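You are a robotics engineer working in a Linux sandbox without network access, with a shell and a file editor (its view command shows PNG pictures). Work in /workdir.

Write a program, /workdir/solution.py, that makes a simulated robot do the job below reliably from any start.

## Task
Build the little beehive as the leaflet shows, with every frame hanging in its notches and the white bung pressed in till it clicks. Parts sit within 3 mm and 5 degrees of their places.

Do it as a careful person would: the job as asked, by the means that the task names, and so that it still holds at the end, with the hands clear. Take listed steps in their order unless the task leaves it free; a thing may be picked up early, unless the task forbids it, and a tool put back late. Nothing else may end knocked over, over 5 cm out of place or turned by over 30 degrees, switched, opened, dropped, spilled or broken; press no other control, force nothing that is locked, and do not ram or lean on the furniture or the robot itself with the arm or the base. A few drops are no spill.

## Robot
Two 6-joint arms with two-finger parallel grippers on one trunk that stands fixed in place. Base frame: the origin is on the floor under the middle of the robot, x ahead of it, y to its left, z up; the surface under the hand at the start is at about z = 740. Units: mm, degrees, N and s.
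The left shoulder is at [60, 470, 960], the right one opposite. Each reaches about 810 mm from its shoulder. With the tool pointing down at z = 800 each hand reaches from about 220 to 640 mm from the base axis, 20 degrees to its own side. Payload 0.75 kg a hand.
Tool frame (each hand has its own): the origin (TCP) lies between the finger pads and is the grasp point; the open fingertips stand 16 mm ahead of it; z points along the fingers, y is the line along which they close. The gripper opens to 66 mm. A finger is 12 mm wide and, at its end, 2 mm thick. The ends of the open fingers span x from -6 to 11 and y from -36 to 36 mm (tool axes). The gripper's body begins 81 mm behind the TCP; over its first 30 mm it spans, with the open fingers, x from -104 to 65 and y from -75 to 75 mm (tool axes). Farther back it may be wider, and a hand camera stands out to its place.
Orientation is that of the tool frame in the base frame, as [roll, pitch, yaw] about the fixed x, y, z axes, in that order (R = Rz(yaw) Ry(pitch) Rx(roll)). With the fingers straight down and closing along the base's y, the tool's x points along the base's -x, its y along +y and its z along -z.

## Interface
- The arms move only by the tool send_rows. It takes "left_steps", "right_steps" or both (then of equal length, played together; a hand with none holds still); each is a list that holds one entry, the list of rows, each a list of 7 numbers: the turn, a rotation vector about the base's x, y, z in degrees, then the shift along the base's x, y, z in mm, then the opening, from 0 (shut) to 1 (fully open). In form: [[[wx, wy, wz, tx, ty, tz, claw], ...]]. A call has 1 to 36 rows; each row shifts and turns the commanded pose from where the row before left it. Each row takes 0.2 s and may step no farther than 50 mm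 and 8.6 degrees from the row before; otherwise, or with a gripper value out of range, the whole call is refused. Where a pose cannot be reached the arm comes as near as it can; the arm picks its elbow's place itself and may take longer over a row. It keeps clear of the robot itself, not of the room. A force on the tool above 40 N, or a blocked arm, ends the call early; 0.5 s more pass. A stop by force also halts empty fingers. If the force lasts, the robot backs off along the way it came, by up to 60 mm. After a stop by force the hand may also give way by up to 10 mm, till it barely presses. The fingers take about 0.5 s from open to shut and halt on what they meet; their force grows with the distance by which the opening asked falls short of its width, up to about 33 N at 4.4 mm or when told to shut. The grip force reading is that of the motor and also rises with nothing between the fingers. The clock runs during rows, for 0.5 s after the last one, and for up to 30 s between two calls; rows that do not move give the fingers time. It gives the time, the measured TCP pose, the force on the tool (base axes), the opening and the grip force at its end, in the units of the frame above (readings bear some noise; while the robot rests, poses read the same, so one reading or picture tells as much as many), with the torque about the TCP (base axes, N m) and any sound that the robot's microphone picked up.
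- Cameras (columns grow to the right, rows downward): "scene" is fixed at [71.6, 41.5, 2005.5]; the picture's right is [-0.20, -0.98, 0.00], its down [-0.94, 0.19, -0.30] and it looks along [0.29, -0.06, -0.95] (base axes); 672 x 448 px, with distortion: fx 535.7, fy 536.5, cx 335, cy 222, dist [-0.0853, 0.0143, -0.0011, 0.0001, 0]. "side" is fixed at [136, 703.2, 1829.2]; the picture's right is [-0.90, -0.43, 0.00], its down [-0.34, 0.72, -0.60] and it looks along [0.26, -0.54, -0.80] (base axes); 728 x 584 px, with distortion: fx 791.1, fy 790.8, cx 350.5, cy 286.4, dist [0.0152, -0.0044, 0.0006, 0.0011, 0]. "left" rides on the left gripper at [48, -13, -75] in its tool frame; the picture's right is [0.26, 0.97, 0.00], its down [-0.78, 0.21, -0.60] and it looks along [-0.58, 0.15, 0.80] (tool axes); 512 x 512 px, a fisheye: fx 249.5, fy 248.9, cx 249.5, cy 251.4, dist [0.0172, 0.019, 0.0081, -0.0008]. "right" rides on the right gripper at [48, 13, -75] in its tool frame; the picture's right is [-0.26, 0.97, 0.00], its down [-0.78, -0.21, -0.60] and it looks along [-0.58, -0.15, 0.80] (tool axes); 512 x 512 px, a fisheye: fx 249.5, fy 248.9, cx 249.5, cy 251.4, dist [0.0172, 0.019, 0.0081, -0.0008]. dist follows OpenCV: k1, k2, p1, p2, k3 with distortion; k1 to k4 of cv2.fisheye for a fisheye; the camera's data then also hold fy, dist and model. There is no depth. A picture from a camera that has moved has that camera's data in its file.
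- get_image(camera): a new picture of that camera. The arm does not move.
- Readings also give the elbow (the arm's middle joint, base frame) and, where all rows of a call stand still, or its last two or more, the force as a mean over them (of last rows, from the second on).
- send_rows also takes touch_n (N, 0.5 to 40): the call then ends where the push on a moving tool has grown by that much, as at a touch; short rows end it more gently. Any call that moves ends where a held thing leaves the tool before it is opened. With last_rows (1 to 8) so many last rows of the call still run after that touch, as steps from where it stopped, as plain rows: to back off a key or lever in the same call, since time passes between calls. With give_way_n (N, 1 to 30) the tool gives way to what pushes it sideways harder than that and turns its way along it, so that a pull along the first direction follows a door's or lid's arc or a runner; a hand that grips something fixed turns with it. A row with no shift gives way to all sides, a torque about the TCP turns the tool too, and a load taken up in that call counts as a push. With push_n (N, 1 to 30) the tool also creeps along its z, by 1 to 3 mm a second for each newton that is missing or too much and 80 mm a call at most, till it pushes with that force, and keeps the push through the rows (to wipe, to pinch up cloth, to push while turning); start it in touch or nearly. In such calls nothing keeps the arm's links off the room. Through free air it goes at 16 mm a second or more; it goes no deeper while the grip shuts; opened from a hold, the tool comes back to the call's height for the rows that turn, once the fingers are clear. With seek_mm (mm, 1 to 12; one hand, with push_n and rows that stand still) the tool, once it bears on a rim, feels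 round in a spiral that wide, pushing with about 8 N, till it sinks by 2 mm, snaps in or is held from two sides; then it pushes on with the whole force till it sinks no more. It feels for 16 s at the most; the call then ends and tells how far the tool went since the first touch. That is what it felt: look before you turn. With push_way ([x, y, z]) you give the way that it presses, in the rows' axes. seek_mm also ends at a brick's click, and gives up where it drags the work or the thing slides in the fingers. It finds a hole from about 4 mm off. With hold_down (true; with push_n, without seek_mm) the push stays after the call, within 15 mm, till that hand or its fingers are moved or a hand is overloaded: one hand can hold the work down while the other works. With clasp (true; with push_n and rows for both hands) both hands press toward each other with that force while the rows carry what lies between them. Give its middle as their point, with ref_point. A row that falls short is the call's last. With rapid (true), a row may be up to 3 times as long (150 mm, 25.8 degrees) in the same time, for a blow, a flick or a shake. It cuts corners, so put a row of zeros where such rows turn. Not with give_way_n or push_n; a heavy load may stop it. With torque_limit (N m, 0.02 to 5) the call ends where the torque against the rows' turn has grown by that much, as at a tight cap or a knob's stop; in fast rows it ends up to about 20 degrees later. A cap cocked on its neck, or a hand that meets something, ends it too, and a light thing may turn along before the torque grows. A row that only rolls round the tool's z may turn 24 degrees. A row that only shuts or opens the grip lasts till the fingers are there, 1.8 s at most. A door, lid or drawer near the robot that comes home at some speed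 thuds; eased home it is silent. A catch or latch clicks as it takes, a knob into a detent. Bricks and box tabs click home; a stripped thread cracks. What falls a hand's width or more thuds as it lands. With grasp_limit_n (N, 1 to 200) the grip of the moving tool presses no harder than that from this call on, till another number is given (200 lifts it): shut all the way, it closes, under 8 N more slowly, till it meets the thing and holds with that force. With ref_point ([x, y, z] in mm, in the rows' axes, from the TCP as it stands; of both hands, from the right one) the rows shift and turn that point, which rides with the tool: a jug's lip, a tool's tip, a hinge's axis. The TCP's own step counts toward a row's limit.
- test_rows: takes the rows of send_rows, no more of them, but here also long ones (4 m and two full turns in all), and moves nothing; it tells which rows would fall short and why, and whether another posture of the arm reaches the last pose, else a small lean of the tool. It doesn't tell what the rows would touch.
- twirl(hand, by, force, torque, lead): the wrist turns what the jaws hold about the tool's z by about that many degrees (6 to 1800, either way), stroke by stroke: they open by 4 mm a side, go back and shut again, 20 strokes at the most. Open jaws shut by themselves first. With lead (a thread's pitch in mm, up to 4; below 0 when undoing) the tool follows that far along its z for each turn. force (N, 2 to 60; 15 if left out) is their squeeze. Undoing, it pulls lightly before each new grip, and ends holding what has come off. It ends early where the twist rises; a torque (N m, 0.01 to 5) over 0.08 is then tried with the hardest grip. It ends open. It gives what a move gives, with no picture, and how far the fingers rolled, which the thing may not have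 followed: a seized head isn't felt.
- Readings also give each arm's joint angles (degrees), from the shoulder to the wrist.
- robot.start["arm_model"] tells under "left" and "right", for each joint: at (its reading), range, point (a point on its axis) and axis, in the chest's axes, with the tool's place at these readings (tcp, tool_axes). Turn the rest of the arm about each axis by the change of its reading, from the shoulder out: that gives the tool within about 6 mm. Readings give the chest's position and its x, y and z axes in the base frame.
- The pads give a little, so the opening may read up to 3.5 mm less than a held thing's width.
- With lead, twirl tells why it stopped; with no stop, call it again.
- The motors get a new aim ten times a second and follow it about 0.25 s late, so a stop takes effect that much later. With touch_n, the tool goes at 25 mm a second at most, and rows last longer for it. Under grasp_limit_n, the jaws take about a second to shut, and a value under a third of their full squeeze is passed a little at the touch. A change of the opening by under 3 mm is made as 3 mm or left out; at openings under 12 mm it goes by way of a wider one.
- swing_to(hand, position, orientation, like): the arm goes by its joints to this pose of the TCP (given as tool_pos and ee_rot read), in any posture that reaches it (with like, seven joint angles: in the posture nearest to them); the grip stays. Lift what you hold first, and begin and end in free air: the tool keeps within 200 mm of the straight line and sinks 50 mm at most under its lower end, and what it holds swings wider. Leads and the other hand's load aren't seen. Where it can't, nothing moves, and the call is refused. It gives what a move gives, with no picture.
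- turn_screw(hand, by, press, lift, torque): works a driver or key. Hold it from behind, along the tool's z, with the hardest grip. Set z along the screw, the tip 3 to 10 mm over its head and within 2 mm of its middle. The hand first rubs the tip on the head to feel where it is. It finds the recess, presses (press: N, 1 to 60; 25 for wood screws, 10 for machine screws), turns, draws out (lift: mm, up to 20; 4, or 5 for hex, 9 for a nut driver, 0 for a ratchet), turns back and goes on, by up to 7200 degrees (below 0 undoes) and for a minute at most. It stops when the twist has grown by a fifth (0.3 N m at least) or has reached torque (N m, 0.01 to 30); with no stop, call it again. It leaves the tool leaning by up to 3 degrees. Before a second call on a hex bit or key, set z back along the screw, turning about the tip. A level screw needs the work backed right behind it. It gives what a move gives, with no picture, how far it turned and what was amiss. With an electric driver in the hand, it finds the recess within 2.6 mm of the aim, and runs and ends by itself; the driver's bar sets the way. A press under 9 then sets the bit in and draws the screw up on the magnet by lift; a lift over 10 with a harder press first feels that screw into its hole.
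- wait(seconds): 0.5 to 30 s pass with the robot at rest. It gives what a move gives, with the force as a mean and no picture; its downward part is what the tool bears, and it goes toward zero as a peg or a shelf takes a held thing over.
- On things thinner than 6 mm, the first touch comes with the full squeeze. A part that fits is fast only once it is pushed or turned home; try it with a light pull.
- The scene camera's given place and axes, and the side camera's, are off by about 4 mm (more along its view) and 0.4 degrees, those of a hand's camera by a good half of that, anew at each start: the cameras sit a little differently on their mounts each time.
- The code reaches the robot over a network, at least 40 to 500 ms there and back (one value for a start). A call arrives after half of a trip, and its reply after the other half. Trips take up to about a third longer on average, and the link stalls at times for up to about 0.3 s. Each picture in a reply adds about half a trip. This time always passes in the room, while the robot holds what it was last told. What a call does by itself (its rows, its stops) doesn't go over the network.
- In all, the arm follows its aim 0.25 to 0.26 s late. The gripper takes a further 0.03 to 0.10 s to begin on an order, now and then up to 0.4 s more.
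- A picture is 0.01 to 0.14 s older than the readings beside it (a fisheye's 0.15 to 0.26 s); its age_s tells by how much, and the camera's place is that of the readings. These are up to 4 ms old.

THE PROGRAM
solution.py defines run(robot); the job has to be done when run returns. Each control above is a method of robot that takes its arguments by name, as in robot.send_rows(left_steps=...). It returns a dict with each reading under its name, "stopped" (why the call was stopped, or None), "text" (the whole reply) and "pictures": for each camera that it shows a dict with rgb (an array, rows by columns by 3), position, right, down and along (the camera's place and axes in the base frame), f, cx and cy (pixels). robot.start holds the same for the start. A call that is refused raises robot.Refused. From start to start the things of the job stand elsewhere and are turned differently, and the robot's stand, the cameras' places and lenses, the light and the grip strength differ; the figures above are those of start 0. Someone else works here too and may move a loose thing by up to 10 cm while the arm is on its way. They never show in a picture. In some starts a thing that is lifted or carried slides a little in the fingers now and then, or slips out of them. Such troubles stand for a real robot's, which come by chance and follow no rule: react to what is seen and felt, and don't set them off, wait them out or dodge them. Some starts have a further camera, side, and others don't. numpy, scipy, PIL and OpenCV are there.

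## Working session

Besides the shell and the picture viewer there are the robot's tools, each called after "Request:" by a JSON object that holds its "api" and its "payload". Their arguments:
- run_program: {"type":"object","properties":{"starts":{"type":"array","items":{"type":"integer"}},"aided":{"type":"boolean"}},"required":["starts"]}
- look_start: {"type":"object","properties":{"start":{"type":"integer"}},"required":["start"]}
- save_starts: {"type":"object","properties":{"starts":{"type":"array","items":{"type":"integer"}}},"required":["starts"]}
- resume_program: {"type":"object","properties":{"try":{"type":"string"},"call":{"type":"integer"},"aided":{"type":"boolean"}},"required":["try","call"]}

Start 0 reads:
time: 0.0
left_tool_pos: [330.4, 710.2, 969.6]
left_ee_rot: [-178.6, -1.6, -180.0]
left_contact_force: [-0.8, -0.2, -0.6]
left_wrist_torque: [0.0, -0.03, 0.03]
left_gripper_width: 66.0
left_gripper_force: 0.1
left_joint angles: [-41.7, 4.2, 0.0, 102.3, 0.0, 75.6, -41.7]
left_elbow: [121.0, 523.9, 1254.9]
right_tool_pos: [334.9, -115.0, 979.9]
right_ee_rot: [-179.5, -0.4, -180.0]
right_contact_force: [-0.7, 0.1, 0.1]
right_wrist_torque: [-0.01, 0.02, -0.01]
right_gripper_width: 66.0
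right_gripper_force: 0.1
right_joint angles: [52.3, 19.2, 0.0, 79.3, 0.1, 82.2, 52.1]
right_elbow: [154.9, -348.0, 1224.1]
chest position: [-0.0, 0.1, 960.0]
chest axes: [[1.0, -0.0002, 0.0], [0.0002, 1.0, 0.0], [0.0, 0.0, 1.0]]
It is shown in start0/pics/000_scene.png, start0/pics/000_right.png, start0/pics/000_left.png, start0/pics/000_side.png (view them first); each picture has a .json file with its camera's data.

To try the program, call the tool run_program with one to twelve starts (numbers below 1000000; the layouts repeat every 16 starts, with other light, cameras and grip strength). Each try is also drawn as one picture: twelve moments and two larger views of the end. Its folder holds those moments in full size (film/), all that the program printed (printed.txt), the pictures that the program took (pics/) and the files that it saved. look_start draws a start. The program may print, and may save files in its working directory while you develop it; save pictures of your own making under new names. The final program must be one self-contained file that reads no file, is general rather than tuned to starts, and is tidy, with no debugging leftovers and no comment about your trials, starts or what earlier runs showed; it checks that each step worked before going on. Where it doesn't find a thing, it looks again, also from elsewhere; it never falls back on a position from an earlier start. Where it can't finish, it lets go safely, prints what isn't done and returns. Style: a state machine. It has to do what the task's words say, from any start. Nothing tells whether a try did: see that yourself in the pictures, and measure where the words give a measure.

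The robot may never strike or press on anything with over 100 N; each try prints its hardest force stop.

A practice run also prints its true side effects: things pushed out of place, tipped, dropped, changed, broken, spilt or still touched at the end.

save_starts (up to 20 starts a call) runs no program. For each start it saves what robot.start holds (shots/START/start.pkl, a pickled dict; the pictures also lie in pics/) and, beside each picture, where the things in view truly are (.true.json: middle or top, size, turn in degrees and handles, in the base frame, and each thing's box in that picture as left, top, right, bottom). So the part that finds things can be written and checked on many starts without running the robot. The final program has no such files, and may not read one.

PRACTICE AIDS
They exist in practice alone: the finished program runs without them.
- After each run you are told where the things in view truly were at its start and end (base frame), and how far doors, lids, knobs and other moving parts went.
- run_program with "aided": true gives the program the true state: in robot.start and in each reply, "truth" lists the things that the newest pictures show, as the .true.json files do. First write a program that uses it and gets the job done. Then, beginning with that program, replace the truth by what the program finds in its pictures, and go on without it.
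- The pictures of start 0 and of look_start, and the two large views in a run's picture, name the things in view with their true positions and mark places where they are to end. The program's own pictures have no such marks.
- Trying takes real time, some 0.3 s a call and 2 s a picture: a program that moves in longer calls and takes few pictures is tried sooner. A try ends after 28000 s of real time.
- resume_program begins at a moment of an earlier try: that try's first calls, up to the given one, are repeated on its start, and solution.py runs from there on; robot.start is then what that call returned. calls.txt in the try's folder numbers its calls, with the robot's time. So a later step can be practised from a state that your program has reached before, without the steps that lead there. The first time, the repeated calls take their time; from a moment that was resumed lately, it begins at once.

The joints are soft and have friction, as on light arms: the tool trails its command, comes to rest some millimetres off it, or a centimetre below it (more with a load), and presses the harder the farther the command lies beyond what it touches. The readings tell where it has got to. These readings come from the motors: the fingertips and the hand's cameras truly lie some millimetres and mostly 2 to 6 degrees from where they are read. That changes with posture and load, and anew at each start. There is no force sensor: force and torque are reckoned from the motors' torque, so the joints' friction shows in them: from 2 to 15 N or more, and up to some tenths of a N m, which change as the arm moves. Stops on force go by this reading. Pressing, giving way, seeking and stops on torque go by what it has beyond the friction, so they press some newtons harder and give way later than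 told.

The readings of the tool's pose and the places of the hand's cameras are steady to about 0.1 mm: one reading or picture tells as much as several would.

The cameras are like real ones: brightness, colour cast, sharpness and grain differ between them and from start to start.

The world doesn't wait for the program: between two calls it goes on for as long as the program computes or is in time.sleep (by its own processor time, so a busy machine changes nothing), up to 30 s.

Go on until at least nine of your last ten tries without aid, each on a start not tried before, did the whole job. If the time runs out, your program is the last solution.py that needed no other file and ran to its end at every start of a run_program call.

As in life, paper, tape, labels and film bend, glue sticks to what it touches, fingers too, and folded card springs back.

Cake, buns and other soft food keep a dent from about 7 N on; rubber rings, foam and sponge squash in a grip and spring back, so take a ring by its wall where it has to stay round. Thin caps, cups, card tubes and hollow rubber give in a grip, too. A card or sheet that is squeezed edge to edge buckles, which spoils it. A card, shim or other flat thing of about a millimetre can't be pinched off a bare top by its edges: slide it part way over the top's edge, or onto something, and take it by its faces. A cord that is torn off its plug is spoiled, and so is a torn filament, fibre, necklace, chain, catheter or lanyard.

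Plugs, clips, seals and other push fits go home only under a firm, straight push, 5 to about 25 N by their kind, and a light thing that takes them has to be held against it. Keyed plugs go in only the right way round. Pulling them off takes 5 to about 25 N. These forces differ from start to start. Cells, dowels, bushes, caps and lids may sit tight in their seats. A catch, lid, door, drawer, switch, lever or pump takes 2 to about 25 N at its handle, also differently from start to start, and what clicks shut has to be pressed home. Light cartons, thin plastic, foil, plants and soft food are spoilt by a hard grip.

```bash
cd /workdir && ls -laR . | head -50 && cat start0/pics/*.json; nproc; free -g; python3 -V
```

```text
.:
total 16
drwxr-xr-x  4 agent agent 4096 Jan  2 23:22 .
drwxr-xr-x 22 root  root  4096 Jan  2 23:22 ..
drwxr-xr-x  2 agent agent 4096 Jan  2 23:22 pics
drwxr-xr-x  3 agent agent 4096 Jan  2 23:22 start0

./pics:
total 8
drwxr-xr-x 2 agent agent 4096 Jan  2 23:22 .
drwxr-xr-x 4 agent agent 4096 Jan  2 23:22 ..

./start0:
total 12
drwxr-xr-x 3 agent agent 4096 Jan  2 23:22 .
drwxr-xr-x 4 agent agent 4096 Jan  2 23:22 ..
drwxr-xr-x 2 agent agent 4096 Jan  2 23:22 pics

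./start0/pics:
total 1784
drwxr-xr-x 2 agent agent   4096 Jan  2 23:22 .
drwxr-xr-x 3 agent agent   4096 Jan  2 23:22 ..
-rw-r--r-- 1 agent agent    269 Jan  1  1970 000_left.json
-rw-r--r-- 1 agent agent 304325 Jan  1  1970 000_left.png
-rw-r--r-- 1 agent agent    272 Jan  1  1970 000_right.json
-rw-r--r-- 1 agent agent 362205 Jan  1  1970 000_right.png
-rw-r--r-- 1 agent agent    272 Jan  1  1970 000_scene.json
-rw-r--r-- 1 agent agent 493742 Jan  1  1970 000_scene.png
-rw-r--r-- 1 agent agent    274 Jan  1  1970 000_side.json
-rw-r--r-- 1 agent agent 632044 Jan  1  1970 000_side.png
{"position": [284.7, 698.9, 1046.9], "right": [-0.2569, 0.9663, -0.0164], "down": [0.7913, 0.22, 0.5706], "along": [0.555, 0.1337, -0.8211], "f": 249.5, "cx": 249.5, "cy": 251.4, "fy": 248.9, "dist": [0.0172, 0.019, 0.0081, -0.0008], "model": "fisheye", "age_s": 0.206}{"position": [287.0, -101.5, 1055.2], "right": [0.2542, 0.9672, -0.009], "down": [0.7799, -0.1995, 0.5933], "along": [0.572, -0.1578, -0.8049], "f": 249.5, "cx": 249.5, "cy": 251.4, "fy": 248.9, "dist": [0.0172, 0.019, 0.0081, -0.0008], "model": "fisheye", "age_s": 0.208}{"position": [71.6, 41.5, 2005.5], "right": [-0.1991, -0.98, 0.0], "down": [-0.9356, 0.1901, -0.2975], "along": [0.2915, -0.0592, -0.9547], "f": 535.7, "cx": 335.0, "cy": 222.0, "fy": 536.5, "dist": [-0.0853, 0.0143, -0.0011, 0.0001, 0], "model": "radial", "age_s": 0.089}{"position": [136.0, 703.2, 1829.2], "right": [-0.9045, -0.4265, 0.0], "down": [-0.3414, 0.724, -0.5994], "along": [0.2557, -0.5422, -0.8004], "f": 791.1, "cx": 350.5, "cy": 286.4, "fy": 790.8, "dist": [0.0152, -0.0044, 0.0006, 0.0011, 0], "model": "radial", "age_s": 0.101}2
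               total        used        free      shared  buff/cache   available
Mem:               3           0           3           0           0           3
Swap:              0           0           0
Python 3.13.15
```

View /workdir/start0/pics/000_scene.png

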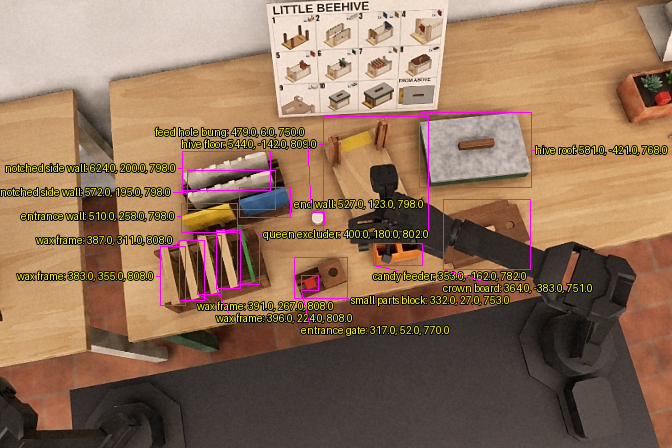

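View /workdir/start0/pics/000_side.png

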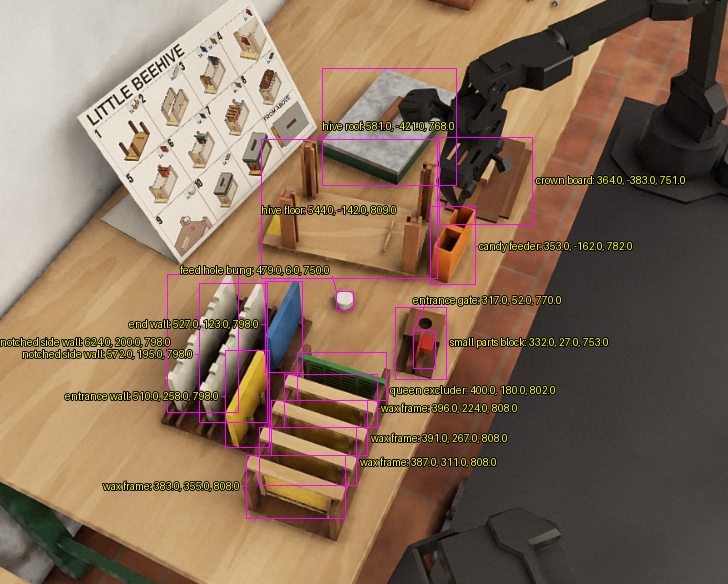

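View /workdir/start0/pics/000_left.png

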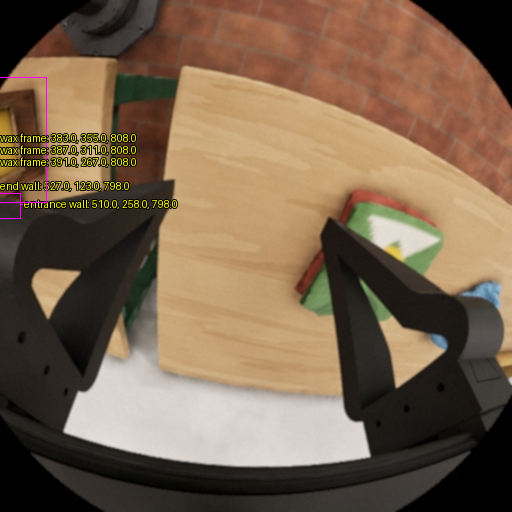

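View /workdir/start0/pics/000_right.png

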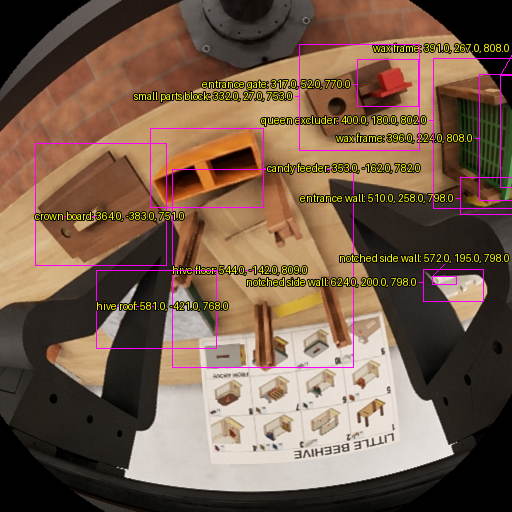

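Request:
{"api": "save_starts", "payload": {"starts": [0,1,2,3,4,5,6,7,8,9,10,11,12,13,14,15]}}

```text
shots/0: start.pkl, pics/000_scene.true.json, pics/000_right.true.json, pics/000_left.true.json, pics/000_side.true.json
shots/1: start.pkl, pics/000_scene.true.json, pics/000_right.true.json, pics/000_left.true.json, pics/000_side.true.json
shots/2: start.pkl, pics/000_scene.true.json, pics/000_right.true.json, pics/000_left.true.json, pics/000_side.true.json
shots/3: start.pkl, pics/000_scene.true.json, pics/000_right.true.json, pics/000_left.true.json, pics/000_side.true.json
shots/4: start.pkl, pics/000_scene.true.json, pics/000_right.true.json, pics/000_left.true.json, pics/000_side.true.json
shots/5: start.pkl, pics/000_scene.true.json, pics/000_right.true.json, pics/000_left.true.json, pics/000_side.true.json
shots/6: start.pkl, pics/000_scene.true.json, pics/000_right.true.json, pics/000_left.true.json, pics/000_side.true.json
shots/7: start.pkl, pics/000_scene.true.json, pics/000_right.true.json, pics/000_left.true.json, pics/000_side.true.json
shots/8: start.pkl, pics/000_scene.true.json, pics/000_right.true.json, pics/000_left.true.json, pics/000_side.true.json
shots/9: start.pkl, pics/000_scene.true.json, pics/000_right.true.json, pics/000_left.true.json, pics/000_side.true.json
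shots/10: start.pkl, pics/000_scene.true.json, pics/000_right.true.json, pics/000_left.true.json, pics/000_side.true.json
shots/11: start.pkl, pics/000_scene.true.json, pics/000_right.true.json, pics/000_left.true.json, pics/000_side.true.json
shots/12: start.pkl, pics/000_scene.true.json, pics/000_right.true.json, pics/000_left.true.json, pics/000_side.true.json
shots/13: start.pkl, pics/000_scene.true.json, pics/000_right.true.json, pics/000_left.true.json, pics/000_side.true.json
shots/14: start.pkl, pics/000_scene.true.json, pics/000_right.true.json, pics/000_left.true.json, pics/000_side.true.json
shots/15: start.pkl, pics/000_scene.true.json, pics/000_right.true.json, pics/000_left.true.json, pics/000_side.true.json
```

```bash
cd /workdir && ls shots/0 shots/0/pics; cat shots/0/pics/000_scene.true.json; echo; python3 -c "
import pickle
d=pickle.load(open('shots/0/start.pkl','rb'))
for k,v in d.items():
    if k=='pictures':
        for c,p in v.items():
            print(c,{a:(b.shape if hasattr(b,'shape') else b) for a,b in p.items()})
    else: print(k,':',v)
"; pip list 2>/dev/null; which gcc g++ cc
```

```text
shots/0:
pics
start.pkl

shots/0/pics:
000_left.json
000_left.png
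000_left.true.json
000_right.json
000_right.png
000_right.true.json
000_scene.json
000_scene.png
000_scene.true.json
000_side.json
000_side.png
000_side.true.json
{"time_s": 0.0, "things": [{"name": "hive floor", "centre": [544.0, -142.0, 809.0], "size": [278.0, 148.0, 138.0], "yaw": -170.0, "tilt": 0, "foot_top_z": [740.0, 878.0], "box": [323, 116, 428, 231]}, {"name": "notched side wall", "centre": [572.0, 195.0, 798.0], "size": [201.0, 10.0, 100.0], "yaw": -84.0, "tilt": 0, "foot_top_z": [748.0, 848.0], "box": [187, 170, 275, 209]}, {"name": "notched side wall", "centre": [624.0, 200.0, 798.0], "size": [201.0, 10.0, 100.0], "yaw": -84.0, "tilt": 0, "foot_top_z": [748.0, 848.0], "box": [182, 151, 270, 190]}, {"name": "end wall", "centre": [527.0, 123.0, 798.0], "size": [112.0, 10.0, 100.0], "yaw": -84.0, "tilt": 0, "foot_top_z": [748.0, 848.0], "box": [239, 187, 290, 217]}, {"name": "entrance wall", "centre": [510.0, 258.0, 798.0], "size": [112.0, 18.0, 100.0], "yaw": -84.0, "tilt": 0, "foot_top_z": [748.0, 848.0], "box": [181, 203, 237, 232]}, {"name": "wax frame", "centre": [383.0, 355.0, 808.0], "size": [18.0, 134.0, 85.0], "yaw": -84.0, "tilt": 0, "foot_top_z": [766.0, 851.0], "box": [160, 246, 185, 305]}, {"name": "wax frame", "centre": [387.0, 311.0, 808.0], "size": [18.0, 134.0, 85.0], "yaw": -84.0, "tilt": 0, "foot_top_z": [766.0, 851.0], "box": [179, 240, 204, 300]}, {"name": "wax frame", "centre": [391.0, 267.0, 808.0], "size": [18.0, 134.0, 85.0], "yaw": -84.0, "tilt": 0, "foot_top_z": [766.0, 851.0], "box": [197, 235, 221, 294]}, {"name": "wax frame", "centre": [396.0, 224.0, 808.0], "size": [18.0, 134.0, 85.0], "yaw": -84.0, "tilt": 0, "foot_top_z": [766.0, 851.0], "box": [216, 230, 240, 288]}, {"name": "queen excluder", "centre": [400.0, 180.0, 802.0], "size":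 [8.0, 134.0, 98.0], "yaw": -84.0, "tilt": 0, "foot_top_z": [753.0, 851.0], "box": [237, 225, 259, 284]}, {"name": "candy feeder", "centre": [353.0, -162.0, 782.0], "size": [34.0, 108.0, 84.0], "yaw": -1.0, "tilt": 0, "foot_top_z": [740.0, 824.0], "box": [373, 243, 422, 265]}, {"name": "entrance gate", "centre": [317.0, 52.0, 770.0], "size": [40.0, 23.0, 52.0], "yaw": -80.0, "tilt": 3, "foot_top_z": [743.0, 796.0], "box": [301, 275, 318, 290]}, {"name": "crown board", "centre": [364.0, -383.0, 751.0], "size": [224.0, 134.0, 22.0], "yaw": -86.0, "tilt": 0, "foot_top_z": [740.0, 762.0], "box": [443, 199, 530, 269]}, {"name": "hive roof", "centre": [581.0, -421.0, 768.0], "size": [255.0, 165.0, 56.0], "yaw": 85.0, "tilt": 0, "foot_top_z": [740.0, 796.0], "box": [419, 112, 531, 187]}, {"name": "feed hole bung", "centre": [479.0, 6.0, 750.0], "size": [30.0, 30.0, 20.0], "yaw": -103.0, "tilt": 0, "foot_top_z": [740.0, 760.0], "box": [311, 212, 324, 225]}, {"name": "small parts block", "centre": [332.0, 27.0, 753.0], "size": [115.0, 60.0, 26.0], "yaw": -80.0, "tilt": 0, "foot_top_z": [740.0, 766.0], "box": [294, 257, 347, 298]}]}
stopped : None
text : time: 0.0
left_tool_pos: [330.4, 710.2, 969.6]
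left_ee_rot: [-178.6, -1.6, -180.0]
left_contact_force: [-0.8, -0.2, -0.6]
left_wrist_torque: [0.0, -0.03, 0.03]
left_gripper_width: 66.0
left_gripper_force: 0.1
left_joint angles: [-41.7, 4.2, 0.0, 102.3, 0.0, 75.6, -41.7]
left_elbow: [121.0, 523.9, 1254.9]
right_tool_pos: [334.9, -115.0, 979.9]
right_ee_rot: [-179.5, -0.4, -180.0]
right_contact_force: [-0.7, 0.1, 0.1]
right_wrist_torque: [-0.01, 0.02, -0.01]
right_gripper_width: 66.0
right_gripper_force: 0.1
right_joint angles: [52.3, 19.2, 0.0, 79.3, 0.1, 82.2, 52.1]
right_elbow: [154.9, -348.0, 1224.1]
chest position: [-0.0, 0.1, 960.0]
chest axes: [[1.0, -0.0002, 0.0], [0.0002, 1.0, 0.0], [0.0, 0.0, 1.0]]
time : 0.0
left_tool_pos : [330.4, 710.2, 969.6]
left_ee_rot : [-178.6, -1.6, -180.0]
left_contact_force : [-0.8, -0.2, -0.6]
left_wrist_torque : [0.0, -0.03, 0.03]
left_gripper_width : 66.0
left_gripper_force : 0.1
left_joint angles : [-41.7, 4.2, 0.0, 102.3, 0.0, 75.6, -41.7]
left_elbow : [121.0, 523.9, 1254.9]
right_tool_pos : [334.9, -115.0, 979.9]
right_ee_rot : [-179.5, -0.4, -180.0]
right_contact_force : [-0.7, 0.1, 0.1]
right_wrist_torque : [-0.01, 0.02, -0.01]
right_gripper_width : 66.0
right_gripper_force : 0.1
right_joint angles : [52.3, 19.2, 0.0, 79.3, 0.1, 82.2, 52.1]
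right_elbow : [154.9, -348.0, 1224.1]
chest position : [-0.0, 0.1, 960.0]
chest axes : [[1.0, -0.0002, 0.0], [0.0002, 1.0, 0.0], [0.0, 0.0, 1.0]]
scene {'position': (3,), 'right': (3,), 'down': (3,), 'along': (3,), 'f': 535.7, 'cx': 335.0, 'cy': 222.0, 'fy': 536.5, 'dist': (5,), 'model': 'radial', 'age_s': 0.089, 'rgb': (448, 672, 3)}
right {'position': (3,), 'right': (3,), 'down': (3,), 'along': (3,), 'f': 249.5, 'cx': 249.5, 'cy': 251.4, 'fy': 248.9, 'dist': (4,), 'model': 'fisheye', 'age_s': 0.208, 'rgb': (512, 512, 3)}
left {'position': (3,), 'right': (3,), 'down': (3,), 'along': (3,), 'f': 249.5, 'cx': 249.5, 'cy': 251.4, 'fy': 248.9, 'dist': (4,), 'model': 'fisheye', 'age_s': 0.206, 'rgb': (512, 512, 3)}
side {'position': (3,), 'right': (3,), 'down': (3,), 'along': (3,), 'f': 791.1, 'cx': 350.5, 'cy': 286.4, 'fy': 790.8, 'dist': (5,), 'model': 'radial', 'age_s': 0.101, 'rgb': (584, 728, 3)}
arm_model : {'left': {'at': [-41.66, 4.22, 0.0, 102.33, -0.04, 75.59, -41.68], 'range': [[-175.0, 175.0], [-104.0, 70.0], [0.0, 0.0], [2.0, 178.0], [-175.0, 175.0], [-105.0, 126.0], [-175.0, 175.0]], 'point': [[60.0, 470.0, -48.0], [60.0, 470.0, 0.0], [60.0, 470.0, 0.0], [120.9, 524.2, 294.8], [264.1, 651.6, 237.8], [335.7, 715.3, 209.3], [332.7, 712.7, 104.7]], 'axis': [[0.0, 0.0, -1.0], [-0.6647, 0.7471, 0.0], [0.0, 0.0, 0.0], [-0.6647, 0.7471, 0.0], [-0.7162, -0.6371, 0.2849], [-0.6645, 0.7473, 0.0007], [0.0285, 0.0244, 0.9993]], 'slides': [False, False, False, False, False, False, False], 'tcp': [330.1, 710.4, 9.7], 'tool_axes': [[-0.9996, 0.0002, 0.0277], [-0.0005, 0.9997, -0.0244], [-0.0277, -0.0244, -0.9993]]}, 'right': {'at': [52.25, 19.15, 0.0, 79.32, 0.07, 82.17, 52.14], 'range': [[-175.0, 175.0], [-104.0, 70.0], [0.0, 0.0], [2.0, 178.0], [-175.0, 175.0], [-105.0, 126.0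], [-175.0, 175.0]], 'point': [[60.0, -470.0, -48.1], [60.0, -470.0, 0.0], [60.0, -470.0, 0.0], [154.7, -347.7, 263.9], [275.8, -191.3, 234.4], [336.3, -113.1, 219.7], [335.5, -113.9, 114.9]], 'axis': [[0.0, 0.0, 1.0], [-0.7907, 0.6122, 0.0], [0.0, 0.0, 0.0], [-0.7907, 0.6122, 0.0], [0.6055, 0.7821, -0.1473], [-0.7906, 0.6123, 0.0012], [-0.0078, -0.0082, -0.9999]], 'slides': [False, False, False, False, False, False, False], 'tcp': [334.9, -114.7, 19.9], 'tool_axes': [[-1.0, -0.001, 0.0071], [-0.0011, 1.0, -0.0081], [-0.0071, -0.0082, -0.9999]]}}which: no gcc in (/usr/local/sbin:/usr/local/bin:/usr/sbin:/usr/bin:/sbin:/bin)
which: no g++ in (/usr/local/sbin:/usr/local/bin:/usr/sbin:/usr/bin:/sbin:/bin)
which: no cc in (/usr/local/sbin:/usr/local/bin:/usr/sbin:/usr/bin:/sbin:/bin)
```

View /workdir/dev/m0.png

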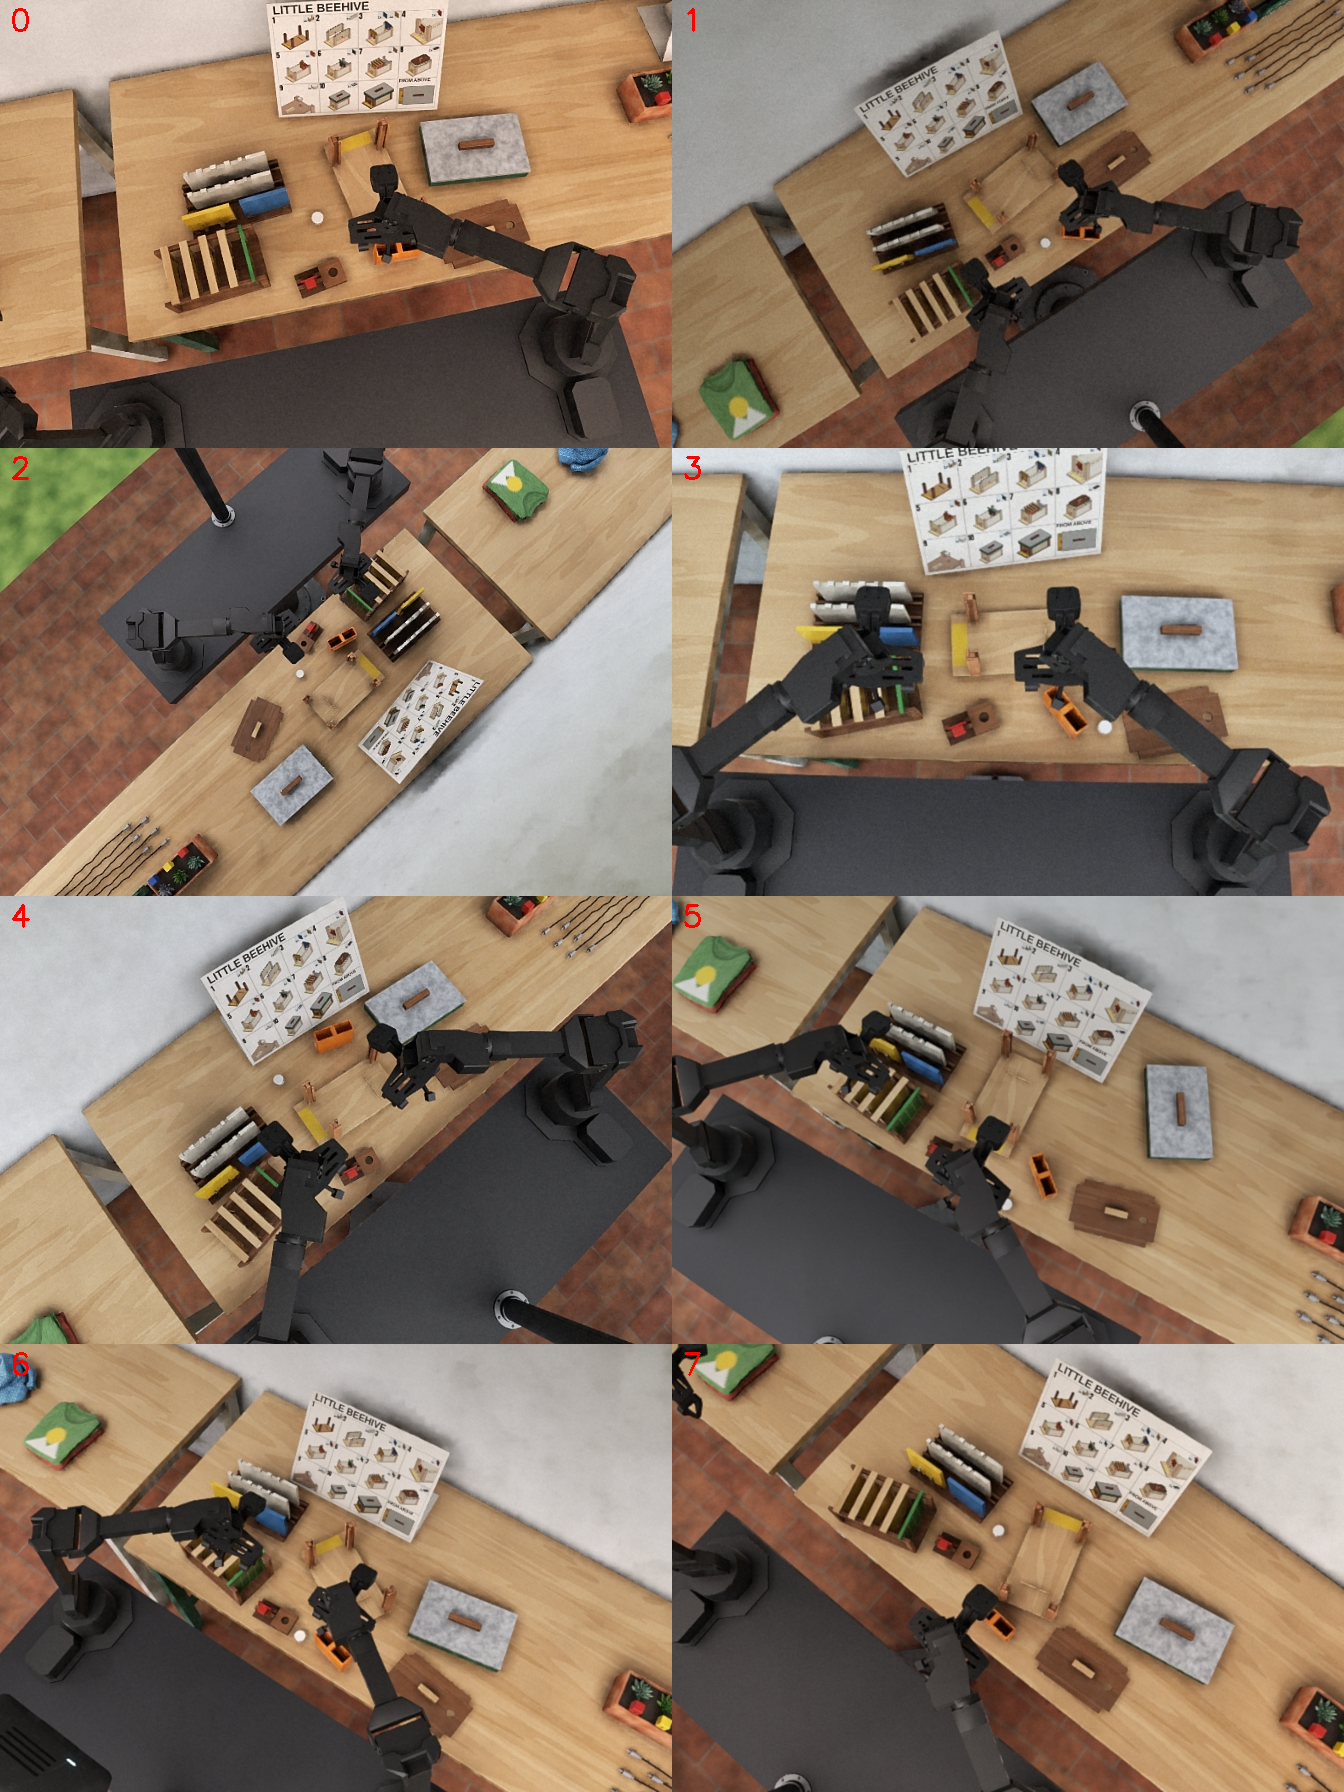

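View /workdir/dev/m1.png

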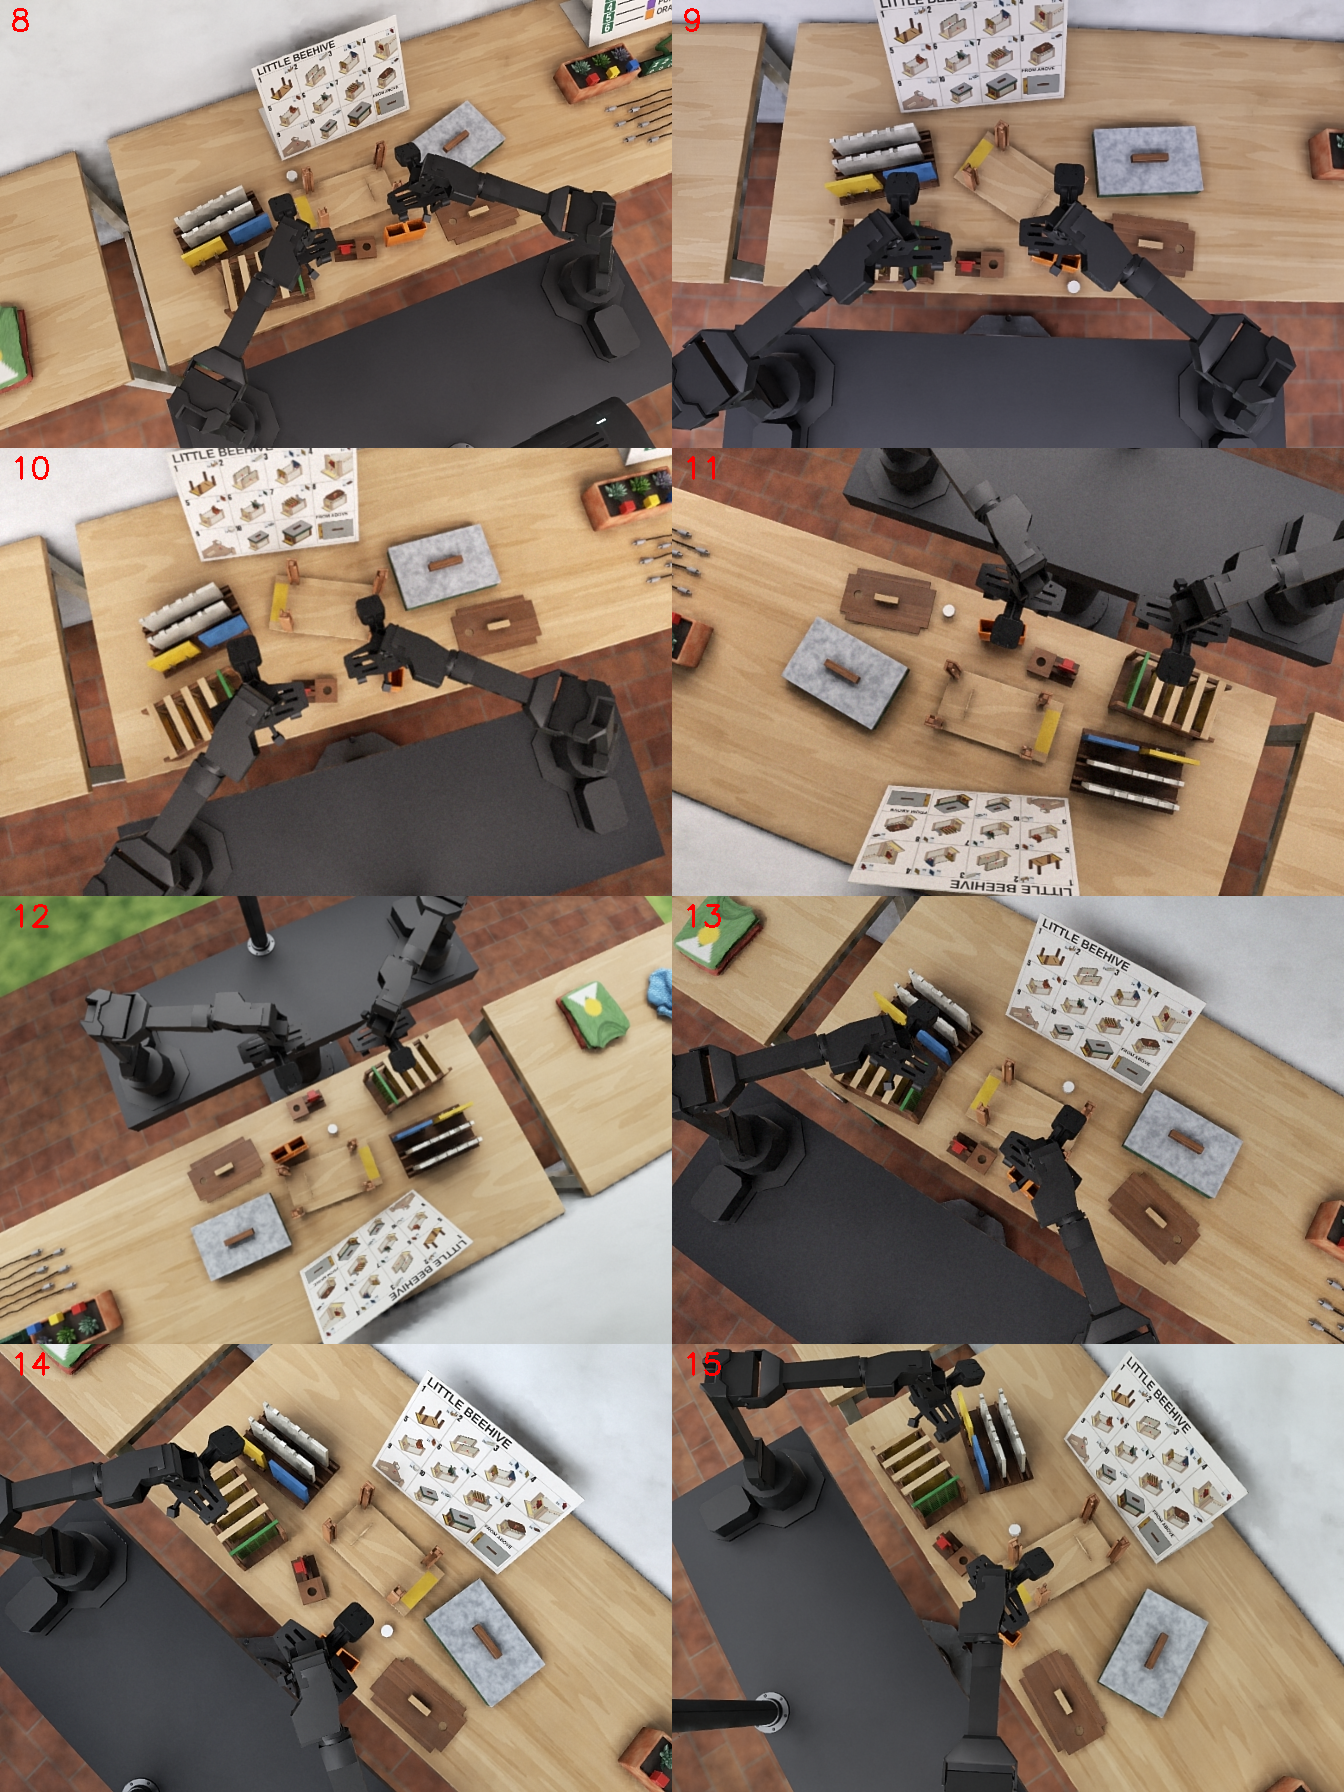

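```bash
cd /workdir && cat > dev/tab.py <<'E'
import json,pickle,collections
T=collections.defaultdict(list)
for s in range(16):
    seen={}
    for c in ('scene','side','left','right'):
        for t in json.load(open(f'shots/{s}/pics/000_{c}.true.json'))['things']:
            seen[(t['name'],tuple(t['centre']))]=t
    for t in seen.values(): T[t['name']].append((s,t))
for n,l in T.items():
    print(n,l[0][1]['size'],set(k for _,t in l for k in t), set(tuple(t['size']) for _,t in l))
    if n in('wax frame','notched side wall','entrance wall'): continue
    print('   ',' | '.join(f"{s}:{t['centre'][0]:.0f},{t['centre'][1]:.0f},{t['centre'][2]:.0f} y{t['yaw']:.0f}" for s,t in l))
for s in range(16):
    d=pickle.load(open(f'shots/{s}/start.pkl','rb'))
    print(s,d['left_tool_pos'],d['right_tool_pos'],d['chest position'])
E
python3 dev/tab.py
python3 - <<'E'
import pickle,cv2,numpy as np
ims=[]
for s in (1,9,3,11):
    d=pickle.load(open(f'/workdir/shots/{s}/start.pkl','rb'))
    ims.append(d['pictures']['side']['rgb'][:,:,::-1])
cv2.imwrite('/workdir/dev/a.png',np.vstack([np.hstack(ims[:2]),np.hstack(ims[2:])]))
E
```

```text
hive floor [278.0, 148.0, 138.0] {'yaw', 'centre', 'box', 'tilt', 'size', 'name', 'foot_top_z'} {(278.0, 148.0, 138.0)}
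    0:544,-142,809 y-170 | 1:559,-46,809 y-83 | 2:566,-108,809 y-90 | 3:489,-54,809 y-85 | 4:453,-60,809 y-96 | 5:540,-48,809 y2 | 6:529,-8,809 y-120 | 7:595,-111,809 y-165 | 8:538,-3,809 y-90 | 9:537,-11,809 y-123 | 10:565,0,809 y-112 | 11:539,-76,809 y-88 | 12:563,-114,809 y-95 | 13:477,-13,809 y-87 | 14:567,-21,809 y88 | 15:537,-51,809 y-3
notched side wall [201.0, 10.0, 100.0] {'yaw', 'centre', 'box', 'tilt', 'size', 'name', 'foot_top_z'} {(201.0, 10.0, 100.0)}
end wall [112.0, 10.0, 100.0] {'yaw', 'centre', 'box', 'tilt', 'size', 'name', 'foot_top_z'} {(112.0, 10.0, 100.0)}
    0:527,123,798 y-84 | 1:524,242,798 y-103 | 2:495,150,798 y-92 | 3:479,213,798 y-90 | 4:492,214,798 y-90 | 5:500,183,798 y-90 | 6:556,265,798 y-87 | 7:592,145,798 y-89 | 8:527,276,798 y-82 | 9:540,239,798 y-77 | 10:559,258,798 y-78 | 11:515,180,798 y-84 | 12:547,158,798 y-92 | 13:498,282,798 y-98 | 14:536,267,798 y-87 | 15:515,263,798 y-106
entrance wall [112.0, 18.0, 100.0] {'yaw', 'centre', 'box', 'tilt', 'size', 'name', 'foot_top_z'} {(112.0, 18.0, 100.0)}
wax frame [18.0, 134.0, 85.0] {'yaw', 'centre', 'box', 'tilt', 'size', 'name', 'foot_top_z'} {(18.0, 134.0, 85.0)}
queen excluder [8.0, 134.0, 98.0] {'yaw', 'centre', 'box', 'tilt', 'size', 'name', 'foot_top_z'} {(8.0, 134.0, 98.0)}
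    0:400,180,802 y-84 | 1:388,237,802 y-92 | 2:368,143,802 y-86 | 3:369,181,802 y-78 | 4:384,237,802 y-81 | 5:373,154,802 y-96 | 6:380,209,802 y-99 | 7:460,213,802 y-75 | 8:369,196,802 y-96 | 9:355,206,802 y-89 | 10:397,274,802 y-78 | 11:368,189,802 y-92 | 12:393,140,802 y-84 | 13:377,243,802 y-84 | 14:375,220,802 y-101 | 15:373,239,802 y-88
candy feeder [34.0, 108.0, 84.0] {'yaw', 'centre', 'box', 'tilt', 'size', 'name', 'foot_top_z'} {(34.0, 108.0, 84.0)}
    0:353,-162,782 y-1 | 1:327,-138,782 y-38 | 2:427,5,782 y-14 | 3:325,-167,782 y128 | 4:615,-144,782 y-19 | 5:401,-232,782 y138 | 6:333,-95,782 y165 | 7:390,-108,782 y-5 | 8:374,-111,782 y173 | 9:354,-105,782 y-14 | 10:363,-122,782 y69 | 11:355,-133,782 y13 | 12:436,-195,782 y-176 | 13:325,-109,782 y168 | 14:314,-97,782 y-174 | 15:326,-112,782 y16
entrance gate [40.0, 23.0, 52.0] {'yaw', 'centre', 'box', 'tilt', 'size', 'name', 'foot_top_z'} {(40.0, 23.0, 52.0)}
    0:317,52,770 y-80 | 1:389,110,770 y-90 | 2:315,-48,770 y-78 | 3:281,57,770 y-68 | 4:291,70,770 y-103 | 5:328,42,770 y-86 | 6:325,121,770 y-87 | 7:460,116,770 y-80 | 8:386,56,770 y-105 | 9:330,99,770 y-91 | 10:363,114,770 y-105 | 11:378,35,770 y-92 | 12:313,-62,770 y-91 | 13:314,82,770 y-91 | 14:403,105,770 y-120 | 15:323,138,770 y-80
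crown board [224.0, 134.0, 22.0] {'yaw', 'centre', 'box', 'tilt', 'size', 'name', 'foot_top_z'} {(224.0, 134.0, 22.0)}
    0:364,-383,751 y-86 | 1:446,-362,751 y-87 | 2:450,-450,751 y-67 | 3:312,-415,751 y-80 | 4:333,-414,751 y-99 | 5:415,-439,751 y-76 | 6:374,-360,751 y-99 | 7:434,-351,751 y-88 | 8:363,-338,751 y88 | 9:398,-336,751 y-96 | 10:401,-416,751 y87 | 11:369,-429,751 y-82 | 12:399,-403,751 y-87 | 13:428,-415,751 y-103 | 14:357,-321,751 y-89 | 15:355,-337,751 y-95
hive roof [255.0, 165.0, 56.0] {'yaw', 'centre', 'box', 'tilt', 'size', 'name', 'foot_top_z'} {(255.0, 165.0, 56.0)}
    0:581,-421,768 y85 | 1:664,-368,768 y89 | 2:685,-490,768 y-92 | 3:512,-428,768 y90 | 4:549,-406,768 y-95 | 5:738,-470,768 y27 | 6:586,-350,768 y-81 | 7:651,-475,768 y99 | 8:574,-363,768 y-72 | 9:605,-332,768 y-86 | 10:586,-324,768 y-89 | 11:569,-453,768 y81 | 12:604,-433,768 y-91 | 13:623,-385,768 y90 | 14:573,-337,768 y-101 | 15:599,-363,768 y26
feed hole bung [30.0, 30.0, 20.0] {'yaw', 'centre', 'box', 'tilt', 'size', 'name', 'foot_top_z'} {(30.0, 30.0, 20.0)}
    0:479,6,750 y-103 | 1:358,-38,750 y113 | 2:410,-192,750 y35 | 3:298,-258,750 y-82 | 4:626,51,750 y5 | 5:299,-183,750 y26 | 6:325,4,750 y79 | 7:584,36,750 y173 | 8:658,115,750 y-129 | 9:293,-152,750 y-6 | 10:400,-198,750 y-97 | 11:344,-275,750 y102 | 12:431,-49,750 y-78 | 13:600,-65,750 y21 | 14:435,-148,750 y139 | 15:497,78,750 y95
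small parts block [115.0, 60.0, 26.0] {'yaw', 'centre', 'box', 'tilt', 'size', 'name', 'foot_top_z'} {(115.0, 60.0, 26.0)}
    0:332,27,753 y-80 | 1:399,82,753 y-90 | 4:295,41,753 y-103 | 6:337,95,753 y-87 | 8:389,27,753 y-105 | 9:340,71,753 y-91 | 10:366,85,753 y-105 | 11:388,8,753 y-92
frame cradle [230.0, 134.0, 102.0] {'yaw', 'centre', 'box', 'tilt', 'size', 'name', 'foot_top_z'} {(230.0, 134.0, 102.0)}
    2:362,231,791 y-86 | 3:350,267,791 y-78 | 5:382,241,791 y-96 | 12:384,228,791 y-84 | 13:367,331,791 y-84 | 14:391,306,791 y-101 | 15:369,327,791 y-88
folded green t-shirt [189.0, 229.0, 21.0] {'yaw', 'centre', 'tilt', 'size', 'name', 'foot_top_z'} {(189.0, 229.0, 21.0)}
    7:528,985,771 y-89
0 [330.4, 710.2, 969.6] [334.9, -115.0, 979.9] [-0.0, 0.1, 960.0]
1 [319.4, 153.9, 1017.3] [390.9, -148.9, 979.8] [0.0, -0.0, 960.0]
2 [331.7, 124.4, 1006.2] [313.9, -163.9, 1058.8] [-0.1, 0.0, 959.9]
3 [318.4, 156.9, 1070.5] [328.6, -132.1, 1054.7] [0.0, -0.1, 959.9]
4 [310.6, 171.3, 1061.2] [335.4, -112.4, 1032.0] [-0.1, -0.1, 959.9]
5 [364.0, 206.5, 1001.9] [265.9, -118.1, 1085.2] [0.0, 0.0, 959.9]
6 [316.9, 157.2, 1052.6] [335.2, -113.8, 980.2] [0.1, 0.1, 960.0]
7 [316.6, 728.2, 1032.6] [269.8, -106.6, 1086.8] [-0.0, 0.3, 960.1]
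8 [299.5, 188.6, 1091.1] [341.6, -93.7, 1033.9] [-0.1, 0.2, 960.0]
9 [314.4, 163.4, 1070.2] [343.2, -86.9, 1039.1] [0.0, 0.0, 960.0]
10 [310.0, 172.6, 1097.3] [349.7, -52.9, 973.9] [-0.0, 0.0, 960.0]
11 [316.9, 159.4, 1086.1] [336.8, -107.2, 1023.1] [-0.1, -0.1, 959.8]
12 [331.2, 126.4, 1033.0] [270.5, -105.4, 1081.8] [-0.1, 0.0, 959.9]
13 [361.2, 210.6, 1013.4] [334.8, -113.8, 1018.8] [0.0, 0.0, 959.9]
14 [349.9, 278.2, 1072.2] [278.9, -80.1, 1063.4] [-0.0, -0.2, 959.8]
15 [436.0, 287.6, 1016.3] [338.2, -104.0, 978.4] [0.0, -0.0, 960.1]
```

View /workdir/dev/a.png

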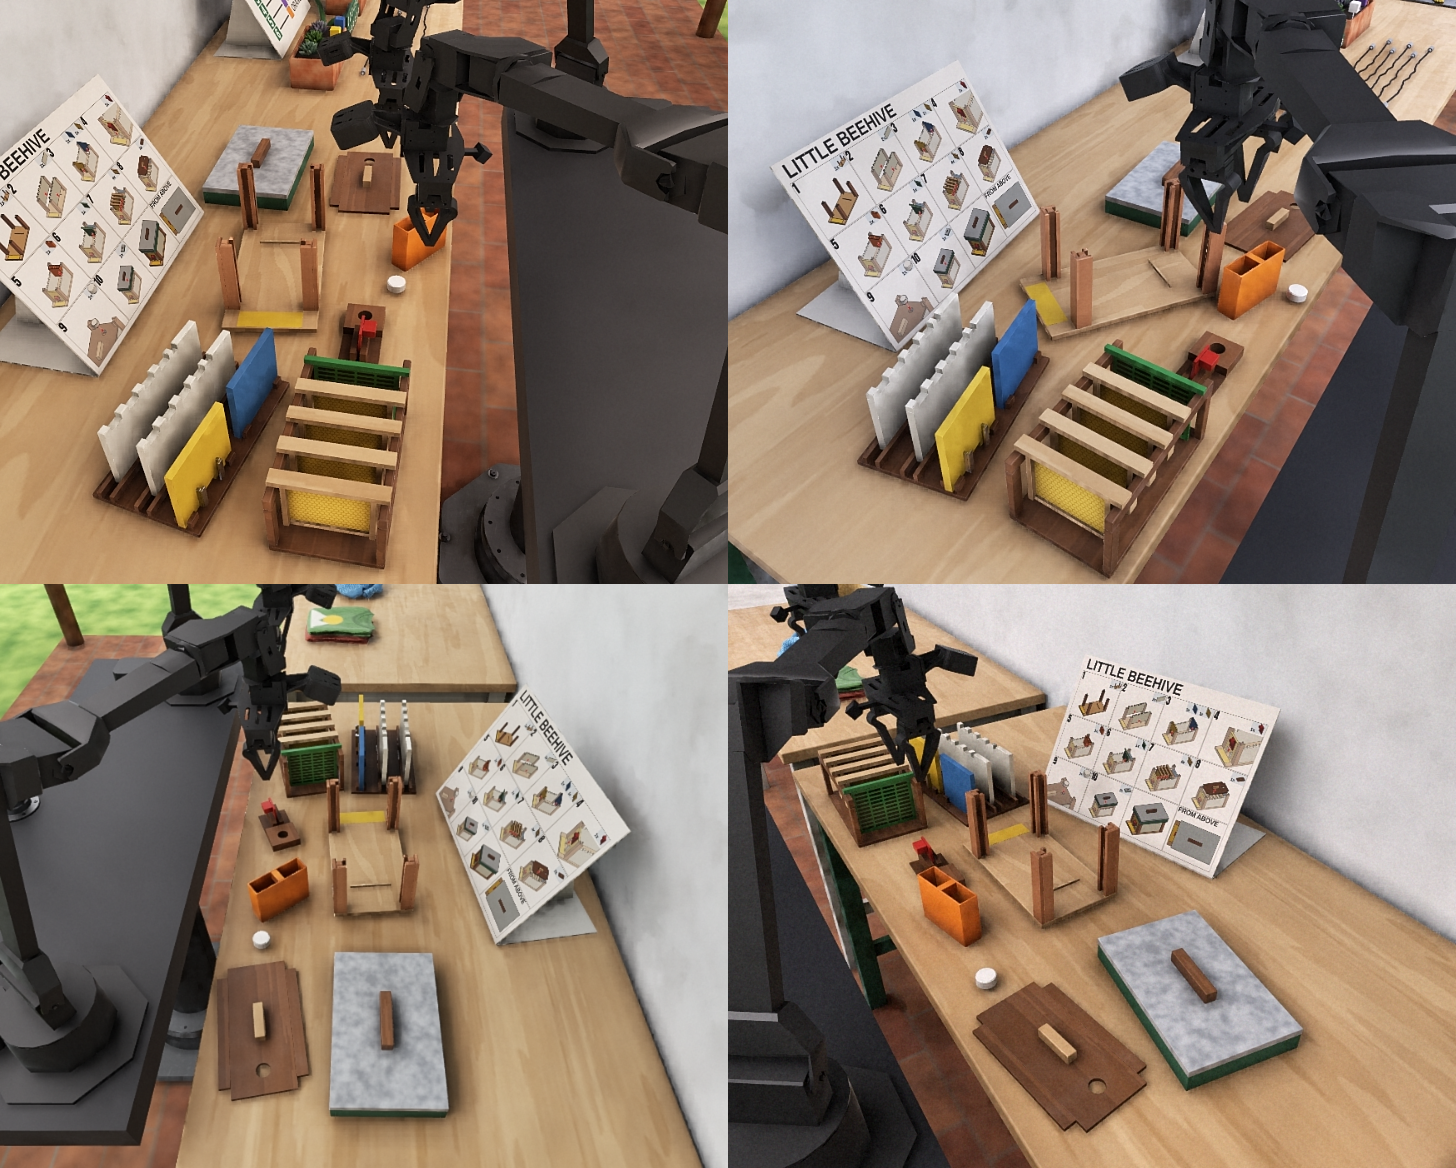

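Request:
{"api": "look_start", "payload": {"start": 1}}

```text
time: 0.0
left_tool_pos: [319.4, 153.9, 1017.3]
left_ee_rot: [179.5, -0.3, 179.9]
left_contact_force: [0.0, -0.2, 0.5]
left_wrist_torque: [-0.03, -0.02, 0.01]
left_gripper_width: 66.1
left_gripper_force: 0.0
left_joint angles: [50.7, 10.3, 0.0, 85.0, -0.1, 85.4, 50.6]
left_elbow: [131.0, 382.9, 1244.0]
right_tool_pos: [390.9, -148.9, 979.8]
right_ee_rot: [-179.5, -0.4, -180.0]
right_contact_force: [0.0, -1.0, -0.4]
right_wrist_torque: [0.01, 0.02, 0.02]
right_gripper_width: 66.1
right_gripper_force: 0.0
right_joint angles: [44.2, 21.6, 0.0, 75.6, 0.0, 83.5, 44.1]
right_elbow: [178.9, -355.1, 1217.1]
chest position: [0.0, -0.0, 960.0]
chest axes: [[1.0, -0.0002, 0.0], [0.0002, 1.0, 0.0], [0.0, 0.0, 1.0]]
pictures: runs/002_start1/pics/000_scene.png, runs/002_start1/pics/000_right.png, runs/002_start1/pics/000_left.png, runs/002_start1/pics/000_side.png
```

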